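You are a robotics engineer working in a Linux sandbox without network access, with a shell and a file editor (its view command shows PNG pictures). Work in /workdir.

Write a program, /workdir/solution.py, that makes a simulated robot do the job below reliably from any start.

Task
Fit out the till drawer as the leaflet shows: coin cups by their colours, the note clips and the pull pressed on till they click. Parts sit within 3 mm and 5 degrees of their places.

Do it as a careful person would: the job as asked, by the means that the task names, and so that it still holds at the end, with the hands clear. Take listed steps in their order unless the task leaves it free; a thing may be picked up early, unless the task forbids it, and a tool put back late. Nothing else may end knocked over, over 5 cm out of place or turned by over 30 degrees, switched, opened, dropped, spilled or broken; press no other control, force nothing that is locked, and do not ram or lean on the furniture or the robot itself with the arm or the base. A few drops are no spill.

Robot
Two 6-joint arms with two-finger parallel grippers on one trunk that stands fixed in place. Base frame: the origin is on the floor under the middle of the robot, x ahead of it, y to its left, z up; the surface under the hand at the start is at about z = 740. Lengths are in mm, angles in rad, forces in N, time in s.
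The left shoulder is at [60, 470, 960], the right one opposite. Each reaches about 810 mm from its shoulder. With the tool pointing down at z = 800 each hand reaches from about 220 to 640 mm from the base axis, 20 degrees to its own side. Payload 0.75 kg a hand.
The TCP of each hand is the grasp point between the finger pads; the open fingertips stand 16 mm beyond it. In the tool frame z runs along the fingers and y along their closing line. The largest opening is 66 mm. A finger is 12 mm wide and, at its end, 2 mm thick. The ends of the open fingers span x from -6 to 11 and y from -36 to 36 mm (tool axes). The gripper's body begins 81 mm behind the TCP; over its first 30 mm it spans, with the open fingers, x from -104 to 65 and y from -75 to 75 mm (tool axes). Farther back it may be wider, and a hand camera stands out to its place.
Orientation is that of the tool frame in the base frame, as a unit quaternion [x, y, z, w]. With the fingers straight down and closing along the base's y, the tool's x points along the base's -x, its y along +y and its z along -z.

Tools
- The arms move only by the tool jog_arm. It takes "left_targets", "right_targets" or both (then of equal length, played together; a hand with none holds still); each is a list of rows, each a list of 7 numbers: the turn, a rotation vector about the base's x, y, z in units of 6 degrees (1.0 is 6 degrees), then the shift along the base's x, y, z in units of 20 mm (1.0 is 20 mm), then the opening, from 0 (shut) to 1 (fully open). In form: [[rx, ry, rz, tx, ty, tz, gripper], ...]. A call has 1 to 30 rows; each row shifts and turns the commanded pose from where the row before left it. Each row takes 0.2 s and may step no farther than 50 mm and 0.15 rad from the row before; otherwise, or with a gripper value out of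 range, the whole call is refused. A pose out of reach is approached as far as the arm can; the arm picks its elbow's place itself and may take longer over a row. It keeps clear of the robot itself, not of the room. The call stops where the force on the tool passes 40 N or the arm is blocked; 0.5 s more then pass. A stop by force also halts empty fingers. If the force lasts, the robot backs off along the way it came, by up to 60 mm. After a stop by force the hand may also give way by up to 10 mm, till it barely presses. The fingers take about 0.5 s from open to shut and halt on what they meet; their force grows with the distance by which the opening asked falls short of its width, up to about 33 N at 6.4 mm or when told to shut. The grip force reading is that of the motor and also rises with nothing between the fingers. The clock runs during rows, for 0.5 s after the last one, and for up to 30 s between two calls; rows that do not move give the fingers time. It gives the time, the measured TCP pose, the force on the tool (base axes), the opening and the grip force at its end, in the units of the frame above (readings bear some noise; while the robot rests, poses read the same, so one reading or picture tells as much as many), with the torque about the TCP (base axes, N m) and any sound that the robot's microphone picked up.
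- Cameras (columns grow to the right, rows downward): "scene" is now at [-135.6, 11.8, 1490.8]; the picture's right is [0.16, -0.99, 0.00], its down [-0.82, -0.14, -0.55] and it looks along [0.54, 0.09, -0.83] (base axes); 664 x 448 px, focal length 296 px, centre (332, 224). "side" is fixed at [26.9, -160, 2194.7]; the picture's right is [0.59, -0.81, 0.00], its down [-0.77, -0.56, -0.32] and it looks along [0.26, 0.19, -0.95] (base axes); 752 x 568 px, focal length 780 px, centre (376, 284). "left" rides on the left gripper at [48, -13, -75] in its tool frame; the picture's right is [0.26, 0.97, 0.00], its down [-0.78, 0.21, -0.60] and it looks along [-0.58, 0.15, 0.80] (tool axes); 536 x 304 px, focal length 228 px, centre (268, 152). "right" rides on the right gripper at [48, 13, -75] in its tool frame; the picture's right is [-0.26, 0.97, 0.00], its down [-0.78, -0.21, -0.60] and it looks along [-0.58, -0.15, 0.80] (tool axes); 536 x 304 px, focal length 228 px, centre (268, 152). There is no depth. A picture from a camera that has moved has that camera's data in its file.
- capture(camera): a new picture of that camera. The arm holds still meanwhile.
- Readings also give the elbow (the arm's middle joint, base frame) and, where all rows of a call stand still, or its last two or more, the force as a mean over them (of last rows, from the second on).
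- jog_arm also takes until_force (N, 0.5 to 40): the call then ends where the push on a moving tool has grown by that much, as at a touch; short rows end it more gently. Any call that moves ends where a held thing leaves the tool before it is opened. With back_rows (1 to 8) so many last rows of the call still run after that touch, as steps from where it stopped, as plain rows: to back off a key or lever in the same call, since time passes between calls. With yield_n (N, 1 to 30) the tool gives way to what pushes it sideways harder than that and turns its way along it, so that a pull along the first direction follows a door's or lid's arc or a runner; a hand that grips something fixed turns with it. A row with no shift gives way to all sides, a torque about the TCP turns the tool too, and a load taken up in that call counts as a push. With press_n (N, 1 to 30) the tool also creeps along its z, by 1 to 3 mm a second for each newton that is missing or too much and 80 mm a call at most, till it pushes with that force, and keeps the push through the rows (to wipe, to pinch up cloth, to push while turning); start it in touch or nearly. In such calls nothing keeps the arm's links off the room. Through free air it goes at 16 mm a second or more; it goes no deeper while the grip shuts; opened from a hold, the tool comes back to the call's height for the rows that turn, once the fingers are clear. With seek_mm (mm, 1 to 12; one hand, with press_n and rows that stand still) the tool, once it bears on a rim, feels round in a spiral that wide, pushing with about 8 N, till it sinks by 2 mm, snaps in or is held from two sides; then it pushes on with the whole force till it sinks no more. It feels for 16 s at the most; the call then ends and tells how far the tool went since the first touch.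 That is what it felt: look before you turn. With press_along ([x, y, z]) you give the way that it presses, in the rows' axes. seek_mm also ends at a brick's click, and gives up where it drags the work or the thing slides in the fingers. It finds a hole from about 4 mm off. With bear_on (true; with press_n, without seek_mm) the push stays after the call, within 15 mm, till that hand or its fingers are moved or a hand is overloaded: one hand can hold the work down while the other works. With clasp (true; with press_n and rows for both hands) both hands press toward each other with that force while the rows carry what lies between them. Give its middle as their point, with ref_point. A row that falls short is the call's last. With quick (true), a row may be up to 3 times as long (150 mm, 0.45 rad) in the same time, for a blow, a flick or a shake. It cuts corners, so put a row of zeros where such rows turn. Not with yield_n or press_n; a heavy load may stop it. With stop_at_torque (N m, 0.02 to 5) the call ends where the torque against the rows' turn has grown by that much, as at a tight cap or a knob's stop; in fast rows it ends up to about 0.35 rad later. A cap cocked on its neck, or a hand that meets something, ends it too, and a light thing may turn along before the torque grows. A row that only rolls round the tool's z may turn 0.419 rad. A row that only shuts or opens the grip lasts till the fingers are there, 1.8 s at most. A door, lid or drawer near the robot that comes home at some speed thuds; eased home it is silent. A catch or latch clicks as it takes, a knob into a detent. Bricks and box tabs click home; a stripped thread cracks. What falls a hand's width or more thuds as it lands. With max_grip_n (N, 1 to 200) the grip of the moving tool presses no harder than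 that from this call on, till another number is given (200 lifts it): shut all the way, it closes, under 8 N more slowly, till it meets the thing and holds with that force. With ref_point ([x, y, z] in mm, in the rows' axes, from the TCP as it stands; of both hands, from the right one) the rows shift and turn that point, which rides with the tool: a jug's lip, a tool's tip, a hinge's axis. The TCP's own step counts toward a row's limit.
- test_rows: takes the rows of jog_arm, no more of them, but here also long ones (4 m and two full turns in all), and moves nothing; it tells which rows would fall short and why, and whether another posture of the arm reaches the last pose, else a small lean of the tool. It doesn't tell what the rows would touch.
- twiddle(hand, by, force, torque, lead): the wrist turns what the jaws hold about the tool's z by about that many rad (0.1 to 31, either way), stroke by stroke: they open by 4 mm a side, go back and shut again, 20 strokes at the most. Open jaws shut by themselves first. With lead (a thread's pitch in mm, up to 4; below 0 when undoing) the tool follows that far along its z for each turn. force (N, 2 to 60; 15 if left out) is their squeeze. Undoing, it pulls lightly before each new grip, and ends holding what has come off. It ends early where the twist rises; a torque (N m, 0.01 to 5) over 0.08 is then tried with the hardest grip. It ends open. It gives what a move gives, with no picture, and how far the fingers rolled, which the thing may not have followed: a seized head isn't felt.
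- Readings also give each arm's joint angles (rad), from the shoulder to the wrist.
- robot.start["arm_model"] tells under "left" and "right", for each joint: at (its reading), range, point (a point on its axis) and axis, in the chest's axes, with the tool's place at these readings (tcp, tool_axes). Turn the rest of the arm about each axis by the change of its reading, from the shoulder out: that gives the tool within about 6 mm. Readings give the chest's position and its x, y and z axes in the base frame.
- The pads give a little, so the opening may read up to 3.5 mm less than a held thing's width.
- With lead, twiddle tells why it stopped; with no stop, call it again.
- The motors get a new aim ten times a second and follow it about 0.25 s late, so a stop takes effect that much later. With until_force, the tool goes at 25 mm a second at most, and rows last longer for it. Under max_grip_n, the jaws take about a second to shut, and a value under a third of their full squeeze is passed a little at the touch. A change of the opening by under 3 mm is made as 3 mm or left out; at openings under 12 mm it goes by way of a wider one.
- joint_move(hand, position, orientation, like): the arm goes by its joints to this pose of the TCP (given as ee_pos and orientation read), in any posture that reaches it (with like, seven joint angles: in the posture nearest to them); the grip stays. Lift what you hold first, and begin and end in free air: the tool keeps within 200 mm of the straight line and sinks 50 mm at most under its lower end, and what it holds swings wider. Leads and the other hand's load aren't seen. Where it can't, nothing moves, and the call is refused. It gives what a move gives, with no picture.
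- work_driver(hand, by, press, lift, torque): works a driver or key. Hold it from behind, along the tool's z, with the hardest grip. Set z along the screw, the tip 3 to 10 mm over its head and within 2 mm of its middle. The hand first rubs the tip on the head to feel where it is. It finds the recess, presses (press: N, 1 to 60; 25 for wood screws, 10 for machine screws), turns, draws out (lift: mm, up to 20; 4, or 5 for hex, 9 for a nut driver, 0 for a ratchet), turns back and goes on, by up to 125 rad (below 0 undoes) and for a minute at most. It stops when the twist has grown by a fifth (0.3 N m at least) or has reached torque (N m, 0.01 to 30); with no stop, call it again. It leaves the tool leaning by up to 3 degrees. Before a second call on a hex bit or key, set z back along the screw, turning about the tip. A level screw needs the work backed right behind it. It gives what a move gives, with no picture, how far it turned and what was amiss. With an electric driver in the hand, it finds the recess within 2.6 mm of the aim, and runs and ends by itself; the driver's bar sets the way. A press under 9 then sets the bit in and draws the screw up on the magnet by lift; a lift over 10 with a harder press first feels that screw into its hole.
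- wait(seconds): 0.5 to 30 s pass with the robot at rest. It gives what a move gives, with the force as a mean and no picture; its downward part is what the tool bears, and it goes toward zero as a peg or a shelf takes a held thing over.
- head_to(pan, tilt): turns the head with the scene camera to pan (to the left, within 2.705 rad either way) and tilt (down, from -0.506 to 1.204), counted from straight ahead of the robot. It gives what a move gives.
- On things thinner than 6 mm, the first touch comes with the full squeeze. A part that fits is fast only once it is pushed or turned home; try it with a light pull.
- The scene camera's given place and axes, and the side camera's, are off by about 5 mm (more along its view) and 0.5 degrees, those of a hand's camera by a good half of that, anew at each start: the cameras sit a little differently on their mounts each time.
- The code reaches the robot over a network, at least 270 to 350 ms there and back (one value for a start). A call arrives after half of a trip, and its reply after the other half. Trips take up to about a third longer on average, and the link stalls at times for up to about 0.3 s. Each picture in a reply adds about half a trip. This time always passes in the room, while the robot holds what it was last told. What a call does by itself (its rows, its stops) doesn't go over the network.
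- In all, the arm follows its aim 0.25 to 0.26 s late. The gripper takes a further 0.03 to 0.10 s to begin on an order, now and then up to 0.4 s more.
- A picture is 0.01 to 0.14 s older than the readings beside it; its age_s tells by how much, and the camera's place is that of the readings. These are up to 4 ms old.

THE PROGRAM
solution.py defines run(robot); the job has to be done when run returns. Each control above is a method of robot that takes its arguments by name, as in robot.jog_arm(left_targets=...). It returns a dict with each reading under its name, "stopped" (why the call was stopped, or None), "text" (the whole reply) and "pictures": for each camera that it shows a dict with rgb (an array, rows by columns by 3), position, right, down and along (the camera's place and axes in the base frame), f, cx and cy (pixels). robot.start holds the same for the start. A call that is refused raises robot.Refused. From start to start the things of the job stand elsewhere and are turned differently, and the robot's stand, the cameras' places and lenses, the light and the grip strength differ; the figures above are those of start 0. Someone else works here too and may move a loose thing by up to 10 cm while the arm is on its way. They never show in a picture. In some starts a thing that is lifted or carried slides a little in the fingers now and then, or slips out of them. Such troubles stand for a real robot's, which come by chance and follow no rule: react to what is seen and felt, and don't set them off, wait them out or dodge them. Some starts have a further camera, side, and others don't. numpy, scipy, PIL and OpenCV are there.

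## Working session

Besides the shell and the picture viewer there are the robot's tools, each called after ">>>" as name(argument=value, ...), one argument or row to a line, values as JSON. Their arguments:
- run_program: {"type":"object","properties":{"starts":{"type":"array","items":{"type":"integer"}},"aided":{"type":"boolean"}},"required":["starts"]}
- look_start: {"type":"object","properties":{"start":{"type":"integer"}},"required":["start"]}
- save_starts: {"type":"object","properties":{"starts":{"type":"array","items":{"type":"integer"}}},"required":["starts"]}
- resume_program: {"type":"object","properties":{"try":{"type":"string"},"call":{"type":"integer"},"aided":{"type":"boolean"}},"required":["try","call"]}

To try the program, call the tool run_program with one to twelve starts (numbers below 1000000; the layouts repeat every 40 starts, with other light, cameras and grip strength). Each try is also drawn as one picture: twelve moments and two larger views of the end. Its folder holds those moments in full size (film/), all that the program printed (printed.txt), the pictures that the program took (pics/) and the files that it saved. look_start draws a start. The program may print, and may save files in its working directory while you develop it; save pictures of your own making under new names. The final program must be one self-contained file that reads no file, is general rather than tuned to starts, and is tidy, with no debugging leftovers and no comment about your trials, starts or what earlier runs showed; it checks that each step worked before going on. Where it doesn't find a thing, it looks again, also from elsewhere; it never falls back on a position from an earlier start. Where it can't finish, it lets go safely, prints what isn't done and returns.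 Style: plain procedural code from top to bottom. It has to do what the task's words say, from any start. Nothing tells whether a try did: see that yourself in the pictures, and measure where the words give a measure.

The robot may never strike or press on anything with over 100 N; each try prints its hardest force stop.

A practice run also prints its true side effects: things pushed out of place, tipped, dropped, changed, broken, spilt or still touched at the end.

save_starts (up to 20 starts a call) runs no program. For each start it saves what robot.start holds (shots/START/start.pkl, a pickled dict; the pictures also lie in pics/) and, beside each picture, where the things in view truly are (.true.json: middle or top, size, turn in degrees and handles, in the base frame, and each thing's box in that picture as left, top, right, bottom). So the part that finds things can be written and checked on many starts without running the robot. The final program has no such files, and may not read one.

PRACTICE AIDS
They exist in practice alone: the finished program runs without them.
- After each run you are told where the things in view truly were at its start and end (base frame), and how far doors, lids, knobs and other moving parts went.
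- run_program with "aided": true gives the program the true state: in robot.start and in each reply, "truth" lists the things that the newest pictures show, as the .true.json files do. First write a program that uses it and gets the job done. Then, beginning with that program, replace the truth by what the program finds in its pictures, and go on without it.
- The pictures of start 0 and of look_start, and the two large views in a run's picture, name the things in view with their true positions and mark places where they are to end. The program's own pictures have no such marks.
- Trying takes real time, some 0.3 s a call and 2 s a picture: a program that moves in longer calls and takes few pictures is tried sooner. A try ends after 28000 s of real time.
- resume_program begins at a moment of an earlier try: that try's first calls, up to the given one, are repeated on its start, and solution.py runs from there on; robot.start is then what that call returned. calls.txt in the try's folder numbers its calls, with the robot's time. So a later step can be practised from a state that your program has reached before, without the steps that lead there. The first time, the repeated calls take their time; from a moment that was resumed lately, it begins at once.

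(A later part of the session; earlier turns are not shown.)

```bash
cd /workdir; cat src/01_head.py src/02_geom.py src/03_solid.py src/04_shapes.py src/05_state.py
```

```text
"""Fits out the till drawer: long dividers, short dividers, front, coin cups, note clips, pull.

Every thing is a set of convex pieces. Its edges are fitted to the pictures, and one Kalman filter
keeps the places of all things together with the errors of the joints and of the cameras' mounts.
Each part is taken, passed from hand to hand where one hand cannot do it all, seated, and checked.
Lengths are in mm and angles in rad; a frame is a 4 x 4 matrix; a twist is (shift, rotation vector).
"""
from types import SimpleNamespace as Record

import cv2
import numpy as np
from scipy.spatial import ConvexHull
from scipy.spatial.distance import cdist
from scipy.spatial.transform import Rotation

cv2.setNumThreads(1)
X, Y, Z = 0, 1, 2
DEG = np.pi / 180
rng = np.random.default_rng(1)
inv, norm = np.linalg.inv, np.linalg.norm
# ---------------------------------------------------------------- frames and arm kinematics

LINKS = [((0, 0, 0), Z), ((0, 0, 0), Y), ((59.55, 0, 300), Y), ((0, 0, 300), Z), ((0, 0, 0), Y), ((0, 0, 0), Z)]
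WRIST_TO_TCP = 199.7
HOVER = 70.
JOINT_LOW = np.array([-3.0, -1.75, 0.45, -2.6, 0.25, -2.98])
JOINT_HIGH = np.array([3.0, 1.2, 3.0, 2.6, 2.12, 2.98])


def shift(x=0., y=0., z=0.):
    M = np.eye(4)
    M[:3, 3] = x, y, z
    return M


def spin(axis, angle):
    """The turn about a coordinate axis; an array of angles gives a stack of frames."""
    M = np.zeros(np.shape(angle) + (4, 4)) + np.eye(4)
    i, j = (axis + 1) % 3, (axis + 2) % 3
    M[..., i, i] = M[..., j, j] = np.cos(angle)
    M[..., j, i] = np.sin(angle)
    M[..., i, j] = -np.sin(angle)
    return M


def frame_of(twist):
    M = shift(*twist[:3])
    M[:3, :3] = Rotation.from_rotvec(twist[3:]).as_matrix()
    return M


def twist_of(M):
    return np.r_[M[:3, 3], Rotation.from_matrix(M[:3, :3]).as_rotvec()]


def gap(A, B):
    """The shift and the turn that lead from frame A to frame B, in the base's axes."""
    return np.r_[B[:3, 3] - A[:3, 3], Rotation.from_matrix(B[:3, :3] @ A[:3, :3].T).as_rotvec()]


def adjoint(M):
    R = M[:3, :3]
    return np.block([[R, np.cross(M[:3, 3], R.T).T], [np.zeros((3, 3)), R]])


def apply(M, points):
    return points @ np.swapaxes(M[..., :3, :3], -1, -2) + (M[..., None, :3, 3] if M.ndim > 2 else M[:3, 3])


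def unit(v):
    return v / (norm(v, axis=-1, keepdims=True) + 1e-12)


def shoulder(side):
    return np.array([60., 470. * side, 960.])


def joint_frames(side, q):
    """The frames after each of the six joints, and the tool's."""
    frames = [shift(*shoulder(side))]
    for (offset, axis), angle in zip(LINKS, q):
        frames.append(frames[-1] @ shift(*offset) @ spin(axis, -side * angle if axis == Z else angle))
    return frames[1:] + [frames[-1] @ shift(z=WRIST_TO_TCP)]


def forward(side, q):
    return joint_frames(side, q)[-1]


def joint_twists(side, q, about=(0, 0, 0)):
    """The 6 x 6 matrix that takes small joint motions to the tool's twist about a point."""
    frames = joint_frames(side, q)
    axes = np.array([M[:3, axis] * (-side if axis == Z else 1) for M, (_, axis) in zip(frames, LINKS)])
    return np.vstack([np.cross([M[:3, 3] - about for M in frames[:6]], axes).T, axes.T])


def backward(side, M):
    """The joint angles, elbow up, for a tool frame or a stack of them."""
    wrist = M[..., :3, 3] - WRIST_TO_TCP * M[..., :3, 2] - shoulder(side)
    upper, fore, crank = np.hypot(59.55, 300), 300, np.arctan2(59.55, 300)
    bend = np.arccos(np.clip(((wrist ** 2).sum(-1) - upper ** 2 - fore ** 2) / (2 * upper * fore), -1, 1))
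    heading = np.arctan2(wrist[..., Y], wrist[..., X])
    lift = (np.arctan2(norm(wrist[..., :2], axis=-1), wrist[..., Z]) - crank
            - np.arctan2(fore * np.sin(bend), upper + fore * np.cos(bend)))
    W = spin(Y, -lift - bend - crank) @ spin(Z, -heading) @ M
    return np.stack([-side * heading, lift, bend + crank, -side * np.arctan2(W[..., 1, 2], W[..., 0, 2]),
                     np.arccos(np.clip(W[..., 2, 2], -1, 1)), -side * np.arctan2(W[..., 2, 1], -W[..., 2, 0])], -1)
# ---------------------------------------------------------------- solids made of convex pieces

COLOURS = dict(table=(110, 135, 165), birch=(235, 205, 150), walnut=(120, 80, 55), oak=(215, 160, 95),
               green=(140, 170, 115), red=(200, 70, 55), yellow=(215, 175, 50), grey=(150, 152, 160),
               black=(60, 58, 62), brass=(190, 150, 50), white=(240, 240, 240), hole=(80, 55, 30))
MOST_CORNERS, MOST_FACES = 16, 12


def prism(outline, axis, low, high):
    return np.vstack([np.insert(np.array(outline, float), axis, v, 1) for v in (low, high)])


def block(x0, x1, y0, y1, z0, z1):
    return prism([(x0, y0), (x1, y0), (x1, y1), (x0, y1)], Z, z0, z1)


def octagon(a, b, radius):
    return [(a + radius * np.cos(t), b + radius * np.sin(t)) for t in np.arange(22.5, 360, 45) * DEG]


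def spans(low, high, gaps):
    """What is left of a stretch when gaps, each (middle, width), are cut out."""
    ends = [low] + [c + s * w / 2 for c, w in sorted(gaps) for s in (-1, 1)] + [high]
    return list(zip(ends[::2], ends[1::2]))


def faces(corners):
    planes = ConvexHull(corners).equations
    same = np.abs(planes[:, None] - planes).max(2) < 1e-5
    return planes[same.argmax(1) == np.arange(len(planes))]


def distance(planes, points):
    """How far each point is at least from the pieces; below 0 inside."""
    flat = planes.reshape(-1, 4)
    return (points @ flat[:, :3].T + flat[:, 3]).reshape(len(points), *planes.shape[:2]).max(2).min(1)


def enter(planes, start, ray):
    """How far along each ray, and by which face, it enters the piece paired with it."""
    slope = np.einsum('nfk,nk->nf', planes[..., :3], ray)
    slope[slope == 0] = 1e-12
    reach = -(np.einsum('nfk,nk->nf', planes[..., :3], start) + planes[..., 3]) / slope
    near = np.where(slope < 0, reach, -1e12)
    far, depth = np.where(slope > 0, reach, 1e12).min(1), near.max(1)
    return np.where((depth < far) & (depth > 0), depth, np.inf), near.argmax(1)


def edge_samples(pieces, step):
    """Rows of (piece, corner, other corner, share of the way) along all edges of the pieces."""
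    rows = []
    for k, corners in enumerate(pieces):
        planes = faces(corners)
        on = (np.abs(corners @ planes[:, :3].T + planes[:, 3]) < 1e-5) * 1
        for i, j in np.argwhere(np.triu(on @ on.T >= 2, 1)):
            length = norm(corners[i] - corners[j])
            count = int(np.ceil(length / step / (1 + length / 100))) if length > 1 else 0
            rows += [(k, i, j, (n + .5) / count) for n in range(count)]
    return rows


def openness(planes, corners, plane):
    """The share of the light that reaches a face past the pieces close to it."""
    corners = corners[np.abs(corners @ plane[:3] + plane[3]) < 1e-5]
    spots = rng.dirichlet(np.full(len(corners), .6), 60) @ corners + .05 * plane[:3]
    spots = spots[distance(planes, spots) > 0]
    if len(spots) == 0:
        return 1.
    spots, rays, n = np.resize(spots, (60, 3)), unit(unit(rng.normal(size=(60, 3))) + plane[:3]), len(planes)
    depth = enter(np.tile(planes, (60, 1, 1)), np.repeat(spots, n, 0), np.repeat(rays, n, 0))[0]
    return np.mean(depth.reshape(60, n).min(1) > 15)


def skin(pieces, step):
    """Points all over the pieces' surface, about a step apart."""
    points = list(pieces) + [[pieces[k][i] + t * (pieces[k][j] - pieces[k][i]) for k, i, j, t in edge_samples(pieces, step / 3)]]
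    for corners in pieces:
        for a, b, c in corners[ConvexHull(corners).simplices]:
            points.append(rng.dirichlet(np.ones(3), int(2 * norm(np.cross(b - a, c - a)) / step ** 2)) @ [a, b, c])
    points = np.vstack(points)
    return points[np.unique((points / step).round(), axis=0, return_index=True)[1]]


def solid(pieces, colour, step=2.5, holes=()):
    """A shape: its pieces, points on its real edges, and the shade of its faces. Holes are drawn as dark patches."""
    colours = [colour] * len(pieces) + ['hole'] * len(holes)
    pieces = [*pieces, *holes]
    corners = np.array([np.resize(c, (MOST_CORNERS, 3)) for c in pieces])
    planes = np.array([np.resize(faces(c), (MOST_FACES, 4)) for c in pieces])
    rows = edge_samples(pieces, step)
    a, b = (np.array([pieces[row[0]][row[n]] for row in rows]) for n in (1, 2))
    points, tangents = a + (b - a) * np.array([row[3:] for row in rows]), unit(b - a)
    u = unit(np.cross(tangents, [.3, .5, .81]))
    ring = np.array([np.cos(t) * u + np.sin(t) * np.cross(tangents, u) for t in np.arange(.7, 360, 10) * DEG])
    inside = np.array([distance(planes, points + .05 * way) < 0 for way in ring])
    real = (np.abs(inside.sum(0) - 18) > 1) & (inside.sum(0) < 35)
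    light = [np.resize([openness(planes, c, face) for face in faces(c)], MOST_FACES) for c in pieces]
    middles = np.array([pieces[row[0]].mean(0) for row in rows])
    inner = points + rng.uniform(.15, .8, (len(rows), 1)) * (middles - points)
    low, high = corners.min((0, 1)), corners.max((0, 1))
    return Record(corners=corners, planes=planes, points=points[real], tangents=tangents[real], colour=colour,
                  outward=-unit((ring * inside[..., None]).sum(0))[real], inner=inner[real], low=low, high=high,
                  middle=(low + high) / 2, radius=norm(high - low) / 2, skin=skin(pieces, 2.4 * step),
                  tint=(.35 + .65 * np.array(light))[..., None] * np.array([COLOURS[c] for c in colours])[:, None])
# ---------------------------------------------------------------- the shapes of the things and of the robot

TABLE, FLOOR = 740., 8.
FRONT_SLOT, LONG_SLOTS, SHORT_SLOTS, NOTCHES = -105., (-81., -25.), (-72., 0., 72.), (-108., -36., 36., 108.)


def box_shape():
    """Origin under the middle, x along the long dividers, y toward the back wall."""
    def post(a, b, low, high, ease_a, ease_b):
        return [(a, low), (b, low), *([(b, high - 1.8), (b - 1.3, high)] if ease_b else [(b, high)]),
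                *([(a + 1.3, high), (a, high - 1.8)] if ease_a else [(a, high)])]
    pieces = [block(-152, 152, -116, 116, 0, 7.7)]
    for s in (-1, 1):
        pieces.append(block(s * 146.4, s * 152, -116, 116, 7.7, 54))
        for n, (a, b) in enumerate(spans(-116, 116, [(FRONT_SLOT, 12.5)] + [(y, 6.4) for y in LONG_SLOTS])):
            pieces.append(prism(post(a, b, 7.7, 54, n > 0, n < 3), X, s * 141, s * 146.4))
    notches, slots = [(x, 21.2) for x in NOTCHES], [(x, 6.4) for x in SHORT_SLOTS]
    pieces.append(block(-141, 141, 111.5, 116, 7.7, 36))
    pieces += [block(a, b, 111.5, 116, 36, 42) for a, b in spans(-141, 141, notches)]
    pieces += [block(a, b, 106, 111.5, 7.7, 36) for a, b in spans(-141, 141, slots)]
    pieces += [prism(post(a, b, 36, 42, n in (2, 4, 6), n in (1, 3, 5)), Y, 106, 111.5)
               for n, (a, b) in enumerate(spans(-141, 141, notches + slots))]
    return solid(pieces, 'birch', 3)


def divider_shape(length, notches, side, colour):
    """Origin in the middle; the notches are in the upper (side 1) or the lower half (-1)."""
    teeth = [block(a, b, -3, 3, 0, 13 * side) for a, b in spans(-length / 2, length / 2, [(x, 6.6) for x in notches])]
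    return solid([block(-length / 2, length / 2, -3, 3, -13 * side, 0)] + teeth, colour)


def front_shape():
    """Origin in the middle; the holes face -y."""
    return solid([block(-145, 145, -6, 6, -23, 23)], 'oak', holes=[prism(octagon(x, 0, 3.4), Y, -6.1, -5) for x in (-24, 24)])


def cup_shape(colour):
    """Origin in the middle."""
    return solid([block(-16, 16, -24.5, 24.5, -20, -17)] + [block(13 * s, 16 * s, -24.5, 24.5, -17, 20) for s in (-1, 1)]
                 + [block(-13, 13, 21.5 * s, 24.5 * s, -17, 20) for s in (-1, 1)], colour)


def clip_shape():
    """Origin between the jaws' roots; the tongue points to -y."""
    bends = [(-8.2, 3.3), (-77, -25.4), (-89.3, -21.8)]
    tongue = [prism([(y, z + t) for y, z in bends[k:k + 2] for t in (-1.45, 1.45)], X, -8.1, 8.1) for k in (0, 1)]
    return solid([block(-10, 10, -8.2, 8.2, 0, 16.5)] + [block(-10, 10, 5.4 * s, 8.2 * s, -10.5, 0) for s in (-1, 1)] + tongue, 'black')


def pull_shape():
    """The pegs point to +y; the posts end at y = 7."""
    bar = [(-10 + y * a, z * b) for y, z in [(5, 6), (3, 7.8)] for a in (-1, 1) for b in (-1, 1)]
    return solid([prism(bar, X, -38, 38)] + [block(x - 6, x + 6, -5, 7, -6, 6) for x in (-24, 24)]
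                 + [prism(octagon(x, 0, 2.8), Y, 7, 15) for x in (-24, 24)], 'brass')


def rail_shape():
    return solid([block(-107, 107, -4.6, 4.6, 0, 27.3), block(-107, 107, 4.6, 34, 0, 4.3)], 'green')


def rack_shape():
    return solid([block(52 * s, 72 * s, -118, 118, 0, 14) for s in (-1, 1)]
                 + [block(-52, 52, 98 * s, 118 * s, 0, 3.7) for s in (-1, 1)], 'green')


def leaflet_shape():
    return solid([prism([(0, 0), (2, 0), (180, 245), (178, 245)], X, -213, 213)], 'white', 5)


def taper(*sections):
    return np.array([(x, y, z) for z, x0, x1, y0, y1 in sections for x in (x0, x1) for y in (y0, y1)], float)


def finger_shape(side):
    """In the tool frame, with the hand shut. Only the straight wedge's edges are fit to be looked for."""
    root = prism([(-22.4, -39.7), (18.8, -39.7), (26.5, -47), (29, -52), (27, -58), (19, -63), (-19, -63), (-25, -55)], Y, 5.6, 23)
    pieces = [taper((16, -2.3, 7.6, 0, 1), (-39.7, -22.4, 18.8, 5.6, 25.2)), root, block(-19, 19, 7, 25, -81, -63)]
    return solid([piece * [1, side, 1] for piece in pieces], 'black', 2.2)


def hand_shape(side):
    return solid([block(-24, 24, -75, 75, -112, -81), block(-30, 30, -32, 32, -215, -112),
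                  block(24, 65, -15 * side - 12, -15 * side + 12, -95, -73),
                  prism([(-24, -100), (-66, -100), (-92, -88), (-106, -118), (-70, -140), (-24, -140)], Y, -23, 23)], 'black', 7)
# ---------------------------------------------------------------- what is known, and how well

world = Record(nodes=[], cov=np.zeros((0, 0)))


def spread_of(mm, degrees):
    return np.diag(np.r_[np.broadcast_to(mm, 3), np.broadcast_to(degrees, 3) * DEG] ** 2)


def add_node(name, parent, M, spread, shape=None, **more):
    """Something with six unknowns in the filter. Its frame M is counted from its parent's and is None till found."""
    n = len(world.cov)
    node = Record(name=name, parent=parent, M=M, shape=shape, slot=slice(n, n + 6), side=0, **more)
    world.nodes.append(node)
    world.cov = np.pad(world.cov, (0, 6))
    doubt(node, spread)
    return node


def doubt(node, spread):
    world.cov[node.slot] = world.cov[:, node.slot] = 0
    world.cov[node.slot, node.slot] = spread


def pose(node):
    return np.eye(4) if node is None else pose(node.parent) @ node.M


def loosen(thing, spread, about=None):
    """Adds doubt about the thing's place, counted in the given frame, else in the base's axes at the thing."""
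    M = pose(thing)
    turn = adjoint(inv(M) @ (shift(*M[:3, 3]) if about is None else about))
    world.cov[thing.slot, thing.slot] += turn @ spread @ turn.T


def put(thing, parent, M, spread, about=None):
    """Takes the thing to be at frame M and to go with the parent from now on."""
    thing.parent, thing.M = parent, inv(pose(parent)) @ M
    doubt(thing, 0)
    loosen(thing, spread, about)


def sway(node):
    """How the node's frame moves, as a twist in the base frame, with each of the filter's unknowns."""
    J = np.zeros((6, len(world.cov)))
    while node is not None:
        if node.side:
            J[:, node.slot] = J[:, node.play.slot] = joint_twists(node.side, backward(node.side, node.M))
        else:
            J[:, node.slot] = adjoint(pose(node))
        node = node.parent
    return J


def relation(thing, viewer):
    """How the thing's frame, seen from the viewer, moves with the unknowns; and the spread that this gives."""
    J = adjoint(inv(pose(thing))) @ (sway(thing) - sway(viewer))
    return J, J @ world.cov @ J.T + spread_of(.02, .01)


def learn(thing, viewer, fit):
    """Takes a fit of the thing in the viewer's picture into the filter."""
    J, spread = relation(thing, viewer)
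    gain = world.cov @ J.T @ inv(np.eye(6) + fit.info @ (spread + spread_of(.08, .04)))
    change = gain @ fit.pull
    world.cov = world.cov - gain @ fit.info @ J @ world.cov
    world.cov = (world.cov + world.cov.T) / 2
    for node in world.nodes:
        if node.side:
            node.offset = node.offset + change[node.slot]
            node.slack = node.slack + change[node.play.slot]
            node.M = forward(node.side, node.q + node.offset + node.slack)
        elif node.M is not None:
            node.M = node.M @ frame_of(change[node.slot])


def camera_frame(shot):
    M = shift(*shot['position'])
    M[:3, :3] = Rotation.from_matrix(np.array([shot['right'], shot['down'], shot['along']]).T).as_matrix()
    return M


def sharpen(side, q, point, place):
    """The joint angles next to q that bring a point of the tool to the place read for it."""
    near = apply(forward(side, q), point)
    return q + np.linalg.pinv(joint_twists(side, q, near)[:3]) @ (place - near)


def read_joints(reply, name, side):
    return sharpen(side, np.delete(np.array(reply[name + '_joint angles'], float), 2), np.zeros(3), reply[name + '_ee_pos'])


def add_arm(name, side, start):
    q = read_joints(start, name, side)
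    arm = add_node(name, None, forward(side, q), spread_of(np.array([1, .7, .7]) * DEG, (2.2, 2.2, 2.8)), hand_shape(side),
                   q=q, offset=np.zeros(6), slack=np.zeros(6), width=66., opening=66., held=None, parked=False)
    arm.side, arm.play = side, add_node(name + ' play', None, None, spread_of(0, 0))
    arm.camera = add_node(name, arm, inv(arm.M) @ camera_frame(start['pictures'][name]), spread_of((2.5, 2.5, 5), .4))
    arm.camera.pic, arm.lens = picture(start['pictures'][name]), arm.camera.M[:3, 3].copy()
    arm.fingers = [add_node(name + ' finger', arm, shift(y=33 * s), spread_of(.15, .15), finger_shape(s)) for s in (-1, 1)]
    skins = [finger.shape.skin for finger in arm.fingers] + [arm.shape.skin]
    arm.skin = np.vstack(skins)
    arm.spreads = np.repeat([[0, -1, 0], [0, 1, 0], [0, 0, 0]], [len(points) for points in skins], 0)
    arm.margins = np.clip(-arm.skin[:, Z] - 15, 0, 60) / 10
    return arm


def take_readings(reply):
    """Brings the arms' frames up to date. A joint that has moved has a new share of its play."""
    for arm in world.arms:
        q, arm.width = read_joints(reply, arm.name, arm.side), reply[arm.name + '_width']
        travel = np.abs(q - arm.q)
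        if travel.max() > .004:
            arm.slack = np.zeros(6)
            doubt(arm.play, spread_of(.03 * DEG, .09))
            world.cov[arm.slot, arm.slot] += min(travel.max(), 1) * spread_of(.01 * DEG, .03)
        arm.q, arm.M = q, forward(arm.side, q + arm.offset + arm.slack)
        for finger, s in zip(arm.fingers, (-1, 1)):
            finger.M[Y, 3] = s * arm.width / 2
```

```bash
cd /workdir; cat src/06_edges.py src/07_find.py src/08_reach.py src/09_move.py
```

```text
# ---------------------------------------------------------------- fitting a shape's edges to a picture

MIX = np.array([[.3, .5, .2], [1, -1, 0], [0, 1, -1]], 'f4')


def picture(shot):
    rgb = np.asarray(shot['rgb'], 'f4')[..., :3]
    light = rgb + np.float32(.1 * np.percentile(rgb[::4, ::4], 90))
    return Record(rgb=rgb, light=light, tone=np.log(light) @ MIX.T, f=shot['f'], size=np.array(rgb.shape[1::-1]),
                  centre=np.array([shot['cx'], shot['cy']]) - .5, blurred={}, maps={})


def project(pic, points):
    return points[..., :2] / np.maximum(points[..., 2:], 1) * pic.f + pic.centre


def rays_through(pic, pixels):
    return np.c_[(pixels - pic.centre) / pic.f, np.ones(len(pixels))]


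def sample(image, pixels):
    where = pixels.reshape(len(pixels), -1, 2).astype('f4')
    values = cv2.remap(image, where, None, cv2.INTER_LINEAR, borderMode=cv2.BORDER_REPLICATE)
    return values.reshape(pixels.shape[:-1] + image.shape[2:])


def stage(pic, bodies, up):
    """The pieces of the bodies, each (shape, frame in the camera), made ready for tracing rays."""
    normals = np.vstack([shape.planes[..., :3] @ M[:3, :3].T for shape, M in bodies])
    offsets = np.vstack([shape.planes[..., 3] - shape.planes[..., :3] @ (M[:3, 3] @ M[:3, :3]) for shape, M in bodies])
    corners = np.vstack([apply(M, shape.corners) for shape, M in bodies])
    pixels, ahead = project(pic, corners), corners[..., Z].max(1) > 1
    tint = np.vstack([shape.tint for shape, _ in bodies]) * (.72 + .28 * normals @ up)[..., None]
    return Record(planes=np.dstack([normals, offsets])[ahead], tint=tint[ahead], pixels=pixels[ahead],
                  low=pixels[ahead].min(1), high=pixels[ahead].max(1))


def trace(pic, scene, pixels):
    """The depth and the tone that the model shows at the pixels."""
    u, v = pixels[:, :1], pixels[:, 1:]
    ray, piece = np.nonzero((u > scene.low[:, 0]) & (u < scene.high[:, 0]) & (v > scene.low[:, 1]) & (v < scene.high[:, 1]))
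    reach, face = enter(scene.planes[piece], np.zeros((len(ray), 3)), rays_through(pic, pixels)[ray])
    order = np.argsort(-reach)[np.isinf(reach).sum():]
    depth, tint = np.full(len(pixels), np.inf), np.tile(np.array(COLOURS['table'], float), (len(pixels), 1))
    depth[ray[order]], tint[ray[order]] = reach[order], scene.tint[piece[order], face[order]]
    return depth, np.log(tint + 20) @ MIX.T


def visible_edges(pic, shape, M, others, up, spacing=2.):
    """The shape's edge points that show: pixel, normal, expected step of tone, and change with the shape's twist."""
    points = apply(M, shape.points)
    pixels = project(pic, points)
    along = project(pic, points + shape.tangents @ M[:3, :3].T) - pixels
    stretch = norm(along, axis=1)
    keep = (points[:, Z] > 20) & (pixels > 3).all(1) & (pixels < pic.size - 4).all(1) & (stretch * points[:, Z] > .25 * pic.f)
    index = np.flatnonzero(keep & (np.arange(len(keep)) * .618 % 1 < 2.5 * stretch / spacing))
    scene = stage(pic, [(shape, M)] + others, up)
    index = index[trace(pic, scene, pixels[index])[0] > points[index, Z] - .3]
    normal = unit(along[index])[:, ::-1] * [-1, 1]
    (depth_a, tone_a), (depth_b, tone_b) = (trace(pic, scene, pixels[index] + s * normal) for s in (.9, -.9))
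    keep = (norm(tone_a - tone_b, axis=1) > .08) & (np.minimum(depth_a, depth_b) > .85 * points[index, Z])
    index, normal = index[keep], normal[keep]
    P = points[index]
    by_shift = np.c_[normal, -(normal * P[:, :2]).sum(1) / P[:, Z]] * pic.f / P[:, 2:] @ M[:3, :3]
    return Record(index=index, pixels=pixels[index], normal=normal, step=(tone_a - tone_b)[keep],
                  slope=np.c_[by_shift, np.cross(shape.points[index], by_shift)])


def edge_peaks(pic, edges, reach):
    """Where, across each edge, the picture has a step like the expected one, and how strong it is."""
    offsets = np.arange(-reach - 1.5, reach + 1.6, .5)
    line = edges.pixels[:, None] + offsets[:, None] * edges.normal[:, None]
    profile = sum(sample(pic.light, line + a * edges.normal[:, None, ::-1] * [1, -1]) for a in (-1, 0, 1))
    profile = (profile / profile.mean(1, keepdims=True)) @ MIX.T
    step = profile[:, 4:] - profile[:, :-4]
    match = np.einsum('nkc,nc->nk', step, unit(edges.step))
    a, b, c = match[:, :-2], match[:, 1:-1], match[:, 2:]
    peak = (b > a) & (b >= c) & (b > .03) & (b > .6 * norm(step[:, 1:-1], axis=2))
    where = offsets[3:-3] + .5 * np.clip(.5 * (a - c) / np.minimum(a - 2 * b + c, -1e-9), -.5, .5)
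    return where, peak * np.clip(b / (.4 * norm(edges.step, axis=1, keepdims=True)), 0, 1)


def search_twist(pic, edges, spread):
    """The twist, drawn from the given spread, that lays the edges best on the picture's."""
    pick = rng.permutation(len(edges.index))[:160]
    pixels, normal, slope, step = edges.pixels[pick], edges.normal[pick], edges.slope[pick], edges.step[pick]
    weight = (step / (step ** 2).sum(1, keepdims=True)).astype('f4')
    doubt = np.sqrt(np.mean((slope @ spread * slope).sum(1)))
    tries = np.vstack([np.zeros(6), rng.multivariate_normal(np.zeros(6), spread, int(np.clip(150 * doubt, 400, 2500)))])
    for width in np.minimum([5, 4, 3, 2, 1.5], max(1.5, round(doubt / 2))):
        if width not in pic.blurred:
            pic.blurred[width] = cv2.GaussianBlur(pic.tone, None, .6 * width)
        at = pixels + (tries @ slope.T)[..., None] * normal
        seen = sample(pic.blurred[width], at + width * normal) - sample(pic.blurred[width], at - width * normal)
        score = np.clip(np.einsum('knc,nc->kn', seen, weight), -.3, .7).mean(1)
        best = tries[np.argsort(.002 * (tries @ inv(spread) * tries).sum(1) - score)[:20]]
        scatter = rng.multivariate_normal(np.zeros(6), .3 * np.cov(best.T) + .002 * spread, 300)
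        tries = np.vstack([best, np.tile(best, (15, 1)) + scatter])
    return best[0]


def fit_edges(pic, shape, M, spread, others, up):
    """Fits a shape, expected at frame M in the camera with the given spread. None if too little of it shows."""
    twist, prior = np.zeros(6), inv(spread)
    edges = visible_edges(pic, shape, M, others, up)
    if len(edges.index) < 10:
        return None
    doubt = np.sqrt(np.mean((edges.slope @ spread * edges.slope).sum(1)))
    if doubt > 2.5:
        twist = search_twist(pic, edges, spread)
    for reach, widths in [(6, (3, 2, 2)), (4, (2, 1.5, 1, 1)), (3, (1, .7, .7))][0 if doubt > 2.5 else 1:]:
        if twist.any():
            edges = visible_edges(pic, shape, M @ frame_of(twist), others, up)
        if len(edges.index) < 10:
            return None
        where, strength = edge_peaks(pic, edges, reach)
        change = np.zeros(6)
        for width in widths:
            weights = strength * np.exp(-.5 * ((where - (edges.slope @ change)[:, None]) / width) ** 2)
            total = weights.sum(1)
            found, trust = (weights * where).sum(1) / (total + 1e-12), total / (total + .15)
            weighted = edges.slope.T * trust / (width ** 2 * (2 + len(trust) / 60))
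            info, pull = weighted @ edges.slope, weighted @ (found + edges.slope @ twist)
            change = np.linalg.solve(info + prior, pull) - twist
        twist = twist + change
    ways = unit(edges.slope[:, :3])
    shares = np.linalg.solve(ways.T @ ways + 5 * np.eye(3), ways.T * trust @ ways + 5 * trust.mean() * np.eye(3))
    return Record(twist=twist, info=info, pull=pull, score=trust.mean(), count=len(trust), edges=edges, trust=trust,
                  surprise=twist @ prior @ twist, weakest=np.linalg.eigvals(shares).real.min())


def in_line_with(shape, M, bodies):
    """Those bodies that may hide the shape or stand behind it."""
    def cone(shape, M):
        middle = apply(M, shape.middle)
        return unit(middle), np.pi if norm(middle) < shape.radius else np.arcsin(shape.radius / norm(middle))
    axis, width = cone(shape, M)
    cones = [cone(*body) for body in bodies]
    return [body for body, (a, w) in zip(bodies, cones) if np.arccos(np.clip(a @ axis, -1, 1)) < w + width + .1]


def bodies_in_view(camera, but=None):
    """All known bodies as (shape, frame in the camera)."""
    bodies = [(node.shape, pose(node)) for node in world.nodes
              if node.shape is not None and node.M is not None and node is not but and node is not camera.parent]
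    bodies += [body for arm in world.arms if arm is not camera.parent for body in limbs(arm)]
    view = inv(pose(camera))
    return [(shape, view @ M) for shape, M in bodies]


def match(camera, thing, M=None, spread=None):
    """Fits the thing in the camera's last picture, from where it is expected or from frame M on."""
    view = inv(pose(camera))
    M = view @ (pose(thing) if M is None else M)
    others = in_line_with(thing.shape, M, bodies_in_view(camera, thing))
    return fit_edges(camera.pic, thing.shape, M, relation(thing, camera)[1] if spread is None else spread, others, view[:3, Z])
# ---------------------------------------------------------------- finding things whose place is not known

# Brightness, red over green and green over blue, as logarithms counted from the table's.
TONES = dict(table=[(-.9, .6), (-.1, .07), (-.1, .08)], birch=[(-.6, 1.1), (.13, .34), (.19, .52)],
             oak=[(-.9, .7), (.3, .52), (.4, .9)], walnut=[(-2, .25), (.21, .65), (.18, .7)],
             red=[(-2.6, .4), (.6, 2.2), (-.1, .8)], yellow=[(-1.8, .7), (.2, .75), (.65, 3)],
             brass=[(-1.8, 1.1), (.12, .7), (.4, 3)], grey=[(-1.7, .5), (.045, .2), (.01, .17)],
             black=[(-3, -.15), (.02, .32), (-.03, .32)], green=[(-1.2, .6), (-.16, .1), (.2, .7)],
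             white=[(.15, 1.2), (.03, .22), (.02, .24)])


def on_level(pic, C, pixels, height):
    """Where the rays through the pixels of a camera at frame C come down to a height."""
    rays = rays_through(pic, pixels) @ C[:3, :3].T
    return C[:3, 3] + rays * ((height - C[Z, 3]) / np.minimum(rays[:, Z], -1e-6))[:, None]


def pixel_grid(pic, step):
    return np.mgrid[:pic.size[1]:step, :pic.size[0]:step][::-1].reshape(2, -1).T


def covered(pic, bodies):
    mask = np.zeros(pic.rgb.shape[:2], 'u1')
    if bodies:
        for outline in stage(pic, bodies, np.zeros(3)).pixels:
            cv2.fillConvexPoly(mask, cv2.convexHull(np.clip(outline, -9000, 9000).round().astype('i4')), 1)
    return mask > 0


def colour_map(camera, colour):
    """How well each pixel suits a colour, from 0 to 1. The table's top serves to balance the white."""
    pic = camera.pic
    if not pic.maps:
        tone, pixels = np.log(cv2.GaussianBlur(pic.rgb, None, .6) + 6) @ MIX.T, pixel_grid(pic, 4)
        spots = on_level(pic, pose(camera), pixels, TABLE)
        free = ~covered(pic, bodies_in_view(camera))[pixels[:, 1], pixels[:, 0]]
        pixels = pixels[free & (np.abs(spots[:, :2] - [520, 0]) < [190, 520]).all(1)]
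        if len(pixels) > 150 or not hasattr(camera, 'table_tone'):
            camera.table_tone = np.median(tone[pixels[:, 1], pixels[:, 0]] if len(pixels) else tone[0], 0)
        pic.maps['tone'] = tone - camera.table_tone
    if colour not in pic.maps:
        low, high = np.array(TONES[colour], 'f4').T
        within = np.minimum(pic.maps['tone'] - low, high - pic.maps['tone']) / np.array([.3, .05, .06], 'f4')
        pic.maps[colour] = np.clip(within.min(2) + .5, 0, 1)
    return pic.maps[colour]


def outline_table(camera):
    """Keeps the lines that bound the table's top."""
    suits = cv2.morphologyEx((colour_map(camera, 'table') > .5).astype('u1'), cv2.MORPH_OPEN, np.ones((3, 3)))
    _, labels, stats, _ = cv2.connectedComponentsWithStats(cv2.dilate(suits, np.ones((15, 15))))
    pixels = np.argwhere(labels * suits == 1 + stats[1:, cv2.CC_STAT_AREA].argmax())[:, ::-1]
    world.table = ConvexHull(on_level(camera.pic, pose(camera), pixels, TABLE)[:, :2]).equations


def over_table(points):
    """How far inside the table's outline each point is."""
    return -(points[..., :2] @ world.table[:, :2].T + world.table[:, 2]).max(-1)


def resting(shape, turn=np.eye(4), height=0):
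    """The frame, over the table's top, of a shape that is turned so and rests at that height."""
    return shift(z=height - apply(turn, shape.corners)[..., Z].min()) @ turn @ shift(*-shape.middle * [1, 1, 0])


def standing_at(spots):
    """Frames from rows of (x, y, yaw), on the box's floor where that is under them, else on the table."""
    M = spin(Z, spots[:, 2])
    M[:, :2, 3], M[:, Z, 3] = spots[:, :2], TABLE
    if world.box.M is not None:
        M[:, Z, 3] += FLOOR * in_box(M[:, :3, 3])
    return M


def in_box(points):
    return within(apply(inv(pose(world.box)), points)[..., :2], world.box.shape.low[:2], world.box.shape.high[:2])


def suggest(camera, shape, rests):
    """Frames at which the shape, resting in one of the given ways, covers a patch of its colour; the best first."""
    pic, C, suits = camera.pic, pose(camera), colour_map(camera, shape.colour)
    hidden = covered(pic, [body for body in bodies_in_view(camera) if body[0] is not world.box.shape or not world.begun])
    pixels = np.argwhere((suits > .6) & ~hidden)[:, ::-1]
    pixels = pixels[over_table(on_level(pic, C, pixels, TABLE + 15)) > 0]
    if len(pixels) < 12:
        return []
    slopes = np.hypot(*(norm(cv2.Sobel(pic.tone, -1, a, 1 - a), axis=2) for a in (0, 1)))
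    layers = np.dstack([np.where(hidden, .3, suits), np.where(hidden, .2, np.minimum(slopes / 1.2, 1))]).astype('f4')
    layers[[0, -1]] = layers[:, [0, -1]] = .2
    pick = rng.permutation(len(shape.points))[:70]
    points = shape.points[pick]
    probes = np.vstack([shape.inner[pick], points + (2 + 2.5 * (C[Z, 3] - TABLE) / pic.f) * shape.outward[pick], points])

    def rate(spots, ways):
        seen = sample(layers, project(pic, apply(inv(C) @ standing_at(spots) @ rests[ways], probes)))
        inner, outer, edge = np.split(seen, 3, 1)
        return inner[..., 0].mean(1) - .7 * outer[..., 0].mean(1) + .6 * edge[..., 1].mean(1)

    count = 3000
    ways, yaws = rng.integers(len(rests), size=count), rng.uniform(-np.pi, np.pi, count)
    anchors = apply(spin(Z, yaws) @ rests[ways], points[rng.integers(len(points), size=count), None])[:, 0]
    spots = np.c_[(on_level(pic, C, pixels[rng.integers(len(pixels), size=count)], TABLE + anchors[:, Z]) - anchors)[:, :2], yaws]
    scores = rate(spots, ways)
    for keep, size in [(100, .25), (70, .15), (50, .08), (40, .04), (40, .02)]:
        best = np.argsort(-scores)[:keep]
        tries = spots[best, None] + rng.normal(size=(keep, 16, 3)) * size * np.array([shape.radius, shape.radius, 1.3])
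        tries[:, 0], ways = spots[best], ways[best]
        rated = rate(tries.reshape(-1, 3), np.repeat(ways, 16)).reshape(keep, 16)
        spots, scores = tries[np.arange(keep), rated.argmax(1)], rated.max(1)
    found = []
    for M in (standing_at(spots) @ rests[ways])[np.argsort(-scores)]:
        if all(norm(apply(M, points) - apply(known, points), axis=1).mean() > .2 * shape.radius for known in found):
            found.append(M)
    return [M for M in found if over_table(apply(M, shape.middle)) > 10][:12]


def judge(camera, thing, M):
    """Fits the thing from frame M on. Gives how sure it is that the thing is there, and the fitted frame."""
    turn = np.kron(np.eye(2), M[:3, :3].T)
    fit = match(camera, thing, M, turn @ thing.kind.leeway @ turn.T)
    if fit is None:
        return 0, M
    M = M @ frame_of(fit.twist)
    inner = project(camera.pic, apply(inv(pose(camera)) @ M, thing.shape.inner)[fit.edges.index])
    suits = sample(colour_map(camera, thing.shape.colour), inner).mean()
    return fit.score * min(1, .3 + suits) * fit.count / (fit.count + 8), M
# ---------------------------------------------------------------- room and reach

def limbs(arm):
    frames = joint_frames(arm.side, backward(arm.side, arm.M))
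    return [(world.upper_arm, frames[1]), (world.forearm, frames[2])]


def arm_of(node):
    return node if node is None or node.side else arm_of(node.parent)


def other(arm):
    return world.arms[arm is world.arms[0]]


def bodies_on_table(*but):
    return [(node.shape, pose(node)) for node in world.nodes
            if node.shape is not None and node.M is not None and arm_of(node) is None and all(node is not b for b in but)]


def bodies_of(arm):
    """The arm with its fingers and what it holds."""
    return limbs(arm) + [(node.shape, pose(node)) for node in world.nodes if node.shape is not None and arm_of(node) is arm]


def within(points, low, high):
    return ((points > low) & (points < high)).all(-1)


def room_around(points, bodies, most, level=TABLE):
    """How much room each point has from the table's top and the bodies, up to a limit."""
    flat = points.reshape(-1, 3)
    heights = flat[:, Z].copy()
    room = np.minimum(heights - level, most)
    for shape, M in bodies:
        near = np.flatnonzero(heights < apply(M, shape.corners)[..., Z].max() + most)
        local = apply(inv(M), flat[near])
        close = within(local, shape.low - most, shape.high + most)
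        near, local = near[close], local[close]
        for corners, planes in zip(shape.corners, shape.planes) if len(near) else ():
            close = within(local, corners.min(0) - most, corners.max(0) + most)
            room[near[close]] = np.minimum(room[near[close]], distance(planes[None], local[close]))
    return room.reshape(points.shape[:-1])


def hand_room(arm, frames, openings, bodies, most=10, level=TABLE):
    """The room that the hand has at each tool frame. Its body is kept farther off than its fingers."""
    rooms = []
    for k in range(0, len(frames), 60):
        half = np.broadcast_to(openings, len(frames))[k:k + 60, None, None] / 2
        points = apply(frames[k:k + 60], arm.skin + half * arm.spreads)
        rooms.append((room_around(points, bodies, most + arm.margins.max(), level) - arm.margins).min(1))
    return np.concatenate(rooms) if rooms else np.zeros(0)


def strain(arm, frames):
    """How awkward each tool frame is for the arm; infinite where it is out of reach."""
    q = backward(arm.side, frames) - arm.offset
    reach = norm(frames[..., :3, 3] - WRIST_TO_TCP * frames[..., :3, Z] - shoulder(arm.side), axis=-1)
    spare = np.minimum(q - JOINT_LOW, JOINT_HIGH - q).min(-1)
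    cost = (np.maximum(reach - 545, 0) / 25) ** 2 + (np.maximum(.25 - spare, 0) / .18) ** 2 + 4 * (1 + frames[..., Z, Z])
    return np.where((spare > 0) & (reach < 591), cost + .05 * q[..., 5] ** 2, np.inf)


def stance_cost(arm, frames, openings, bodies):
    """The cost of coming down on each tool frame and standing there with the fingers that far apart."""
    cost = np.maximum(strain(arm, frames), strain(arm, shift(z=HOVER) @ frames) - 1)
    cost[frames[:, Z, Z] > -.45] = np.inf
    able = np.flatnonzero(cost < np.inf)
    room = hand_room(arm, frames[able], np.broadcast_to(openings, len(frames))[able], bodies, 5)
    cost[able] += np.where(room > .3, (np.maximum(4 - room, 0) / 2) ** 2, np.inf)
    return cost


def arm_room(arm, path, most=25):
    """The room that the whole arm and what it holds have at each row of joint angles."""
    frames = joint_frames(arm.side, path.T)
    bodies = bodies_on_table() + bodies_of(other(arm))
    room = hand_room(arm, frames[-1], max(arm.opening, arm.width), bodies, most)
    carried = [(frames[1], world.upper_arm.skin), (frames[2], world.forearm.skin)]
    if arm.held:
        carried.append((frames[-1] @ arm.held.M, arm.held.shape.skin))
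    points = np.concatenate([apply(M, skin) for M, skin in carried], 1)
    return np.minimum(room, room_around(points, bodies, most).min(1))


def imagine(arm, M=None):
    """Lets the arm stand at a tool frame for the sake of planning, or puts it back where it is."""
    arm.M = forward(arm.side, arm.q + arm.offset + arm.slack) if M is None else M
# ---------------------------------------------------------------- moving the arms

FRICTION = np.array([5, 10.5, 9, 3.5, 3.5, 6.5]) / 1000


class Trouble(Exception):
    """Something did not go as it should."""


def send(arm, rows, **options):
    reply = world.robot.jog_arm(**{arm.name + '_targets': rows}, **options)
    dev_reply(arm, rows, reply)  # dev
    take_readings(reply)
    world.clicks += 'click' in reply['text']
    if reply['stopped']:
        arm.want, arm.way, arm.aim, arm.synced = arm.q, np.zeros(6), arm.q + arm.sag, False
    if arm.held and arm.width < arm.held.width - 1.5:
        lose(arm.held)
        raise Trouble('a part slipped out of the fingers')
    if reply['stopped']:
        raise Trouble(reply['stopped'])


def lose(thing):
    """Forgets where a thing is."""
    thing.last, arm = pose(thing), arm_of(thing)
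    thing.parent, thing.M = None, None
    if arm:
        arm.held = None


def jog(arm, path, touching=False, **options):
    """Leads the joints through a path. Their aims run ahead by what friction and weight take from them."""
    aims, rows = [arm.aim], []
    for q in path - arm.offset - arm.slack:
        arm.way, arm.want = np.clip(arm.way + (q - arm.want) / .0005, -1, 1), q
        aims.append(q + arm.sag + FRICTION * arm.way)
    frames = forward(arm.side, np.transpose(aims))
    for twist in map(gap, frames, frames[1:]):
        count = int(max(norm(twist[:3]) / 49, norm(twist[3:]) / .148)) + 1
        rows += count * [[*twist[3:] / count / (6 * DEG), *twist[:3] / count / 20, arm.opening / 66]]
    arm.aim, arm.parked = aims[-1], False
    for k in range(0, len(rows), 30):
        send(arm, rows[k:k + 30], **options)
    dev_jog(arm, touching)  # dev
    if not touching:
        arm.want, arm.sag = arm.q, arm.aim - arm.q - FRICTION * arm.way


def set_fingers(arm, opening, **options):
    arm.opening = min(opening, 66.)
    send(arm, [[0] * 6 + [arm.opening / 66]], **options)


def paced(side, path, pace):
    """Cuts a path into rows of about that many mm, with a gentle start and end."""
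    frames = forward(side, path.T)
    done = np.cumsum([0] + [max(norm(twist[:3]), 300 * norm(twist[3:]), 1e-6) for twist in map(gap, frames, frames[1:])])
    steps = np.r_[.5, np.ones(int(done[-1] / pace)), .5]
    return np.transpose([np.interp(np.cumsum(steps) / steps.sum() * done[-1], done, q) for q in path.T])


def between(start, goal, count=12):
    twist, shares = gap(start, goal), np.linspace(0, 1, count)[:, None]
    frames = np.tile(start, (count, 1, 1))
    frames[:, :3, :3] = Rotation.from_rotvec(shares * twist[3:]).as_matrix() @ start[:3, :3]
    frames[:, :3, 3] += shares * twist[:3]
    return frames


def wanted(arm):
    """The tool frame that was last asked for; in free air, the one that was reached."""
    return forward(arm.side, arm.want + arm.offset + arm.slack)


def slide(arm, M, pace=12, **options):
    """Leads the tool straight to a frame."""
    path = backward(arm.side, between(wanted(arm), M))
    if np.abs(np.diff(path, axis=0)).max() > .4:
        raise Trouble('the wrist would have to turn over')
    jog(arm, paced(arm.side, np.clip(path, JOINT_LOW - .1, JOINT_HIGH + .1), pace), **options)


def lift(arm, height=HOVER, **options):
    slide(arm, shift(z=height) @ arm.M, 15, **options)


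def route(arm, goal):
    """A path of the joints that keeps clear of everything."""
    start = backward(arm.side, arm.M)
    ends = arm_room(arm, np.array([start, goal]))
    for attempt in range(60):
        stops = [start, goal]
        if attempt:
            rise = shift(*rng.normal(size=2) * 2 * attempt, rng.uniform(15, 40 + 12 * min(attempt, 16)))
            first, last = (backward(arm.side, rise @ forward(arm.side, q)) for q in stops)
            middle = (first + last) / 2 + rng.normal(size=6) * min(.015 * attempt, .5)
            stops[1:1] = np.clip([first, middle, last], np.maximum(JOINT_LOW, [-9, -9, .65, -9, -9, -9]), JOINT_HIGH)
        path = np.vstack([np.linspace(a, b, 10) for a, b in zip(stops, stops[1:])])
        probes = paced(arm.side, path, 25)
        ahead = 25 * np.arange(len(probes))
        needed = np.minimum(20, np.minimum(ends[0] + .1 * ahead, ends[1] + .1 * ahead[::-1]) - 2)
        if (arm_room(arm, probes) > needed).all():
            return path
    raise Trouble('no clear way for the %s arm' % arm.name)


def travel(arm, M):
    if not arm.synced:
        joint_move(arm, forward(arm.side, arm.q + arm.sag * [0, 1, 1, 0, 0, 0]))
    jog(arm, paced(arm.side, route(arm, backward(arm.side, M)), 32 if arm.held else 42))


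def joint_move(arm, M):
    """After this, the aim that the motors follow is known."""
    arm.aim, before = backward(arm.side, M), arm.q
    take_readings(world.robot.joint_move(hand=arm.name, position=M[:3, 3].tolist(), like=np.insert(arm.aim, 2, 0).tolist(),
                                         orientation=Rotation.from_matrix(M[:3, :3]).as_quat().tolist()))
    arm.want, arm.way, arm.synced = arm.q, np.clip((arm.q - before) / .005, -1, 1), True
    arm.sag = arm.aim - arm.q - FRICTION * arm.way


def parking(arm):
    return shift(330, 560 * arm.side, 1000) @ spin(Z, 30 * DEG * arm.side) @ spin(Y, np.pi)


def park(arm):
    if not arm.parked:
        travel(arm, parking(arm))
        arm.parked = True
```

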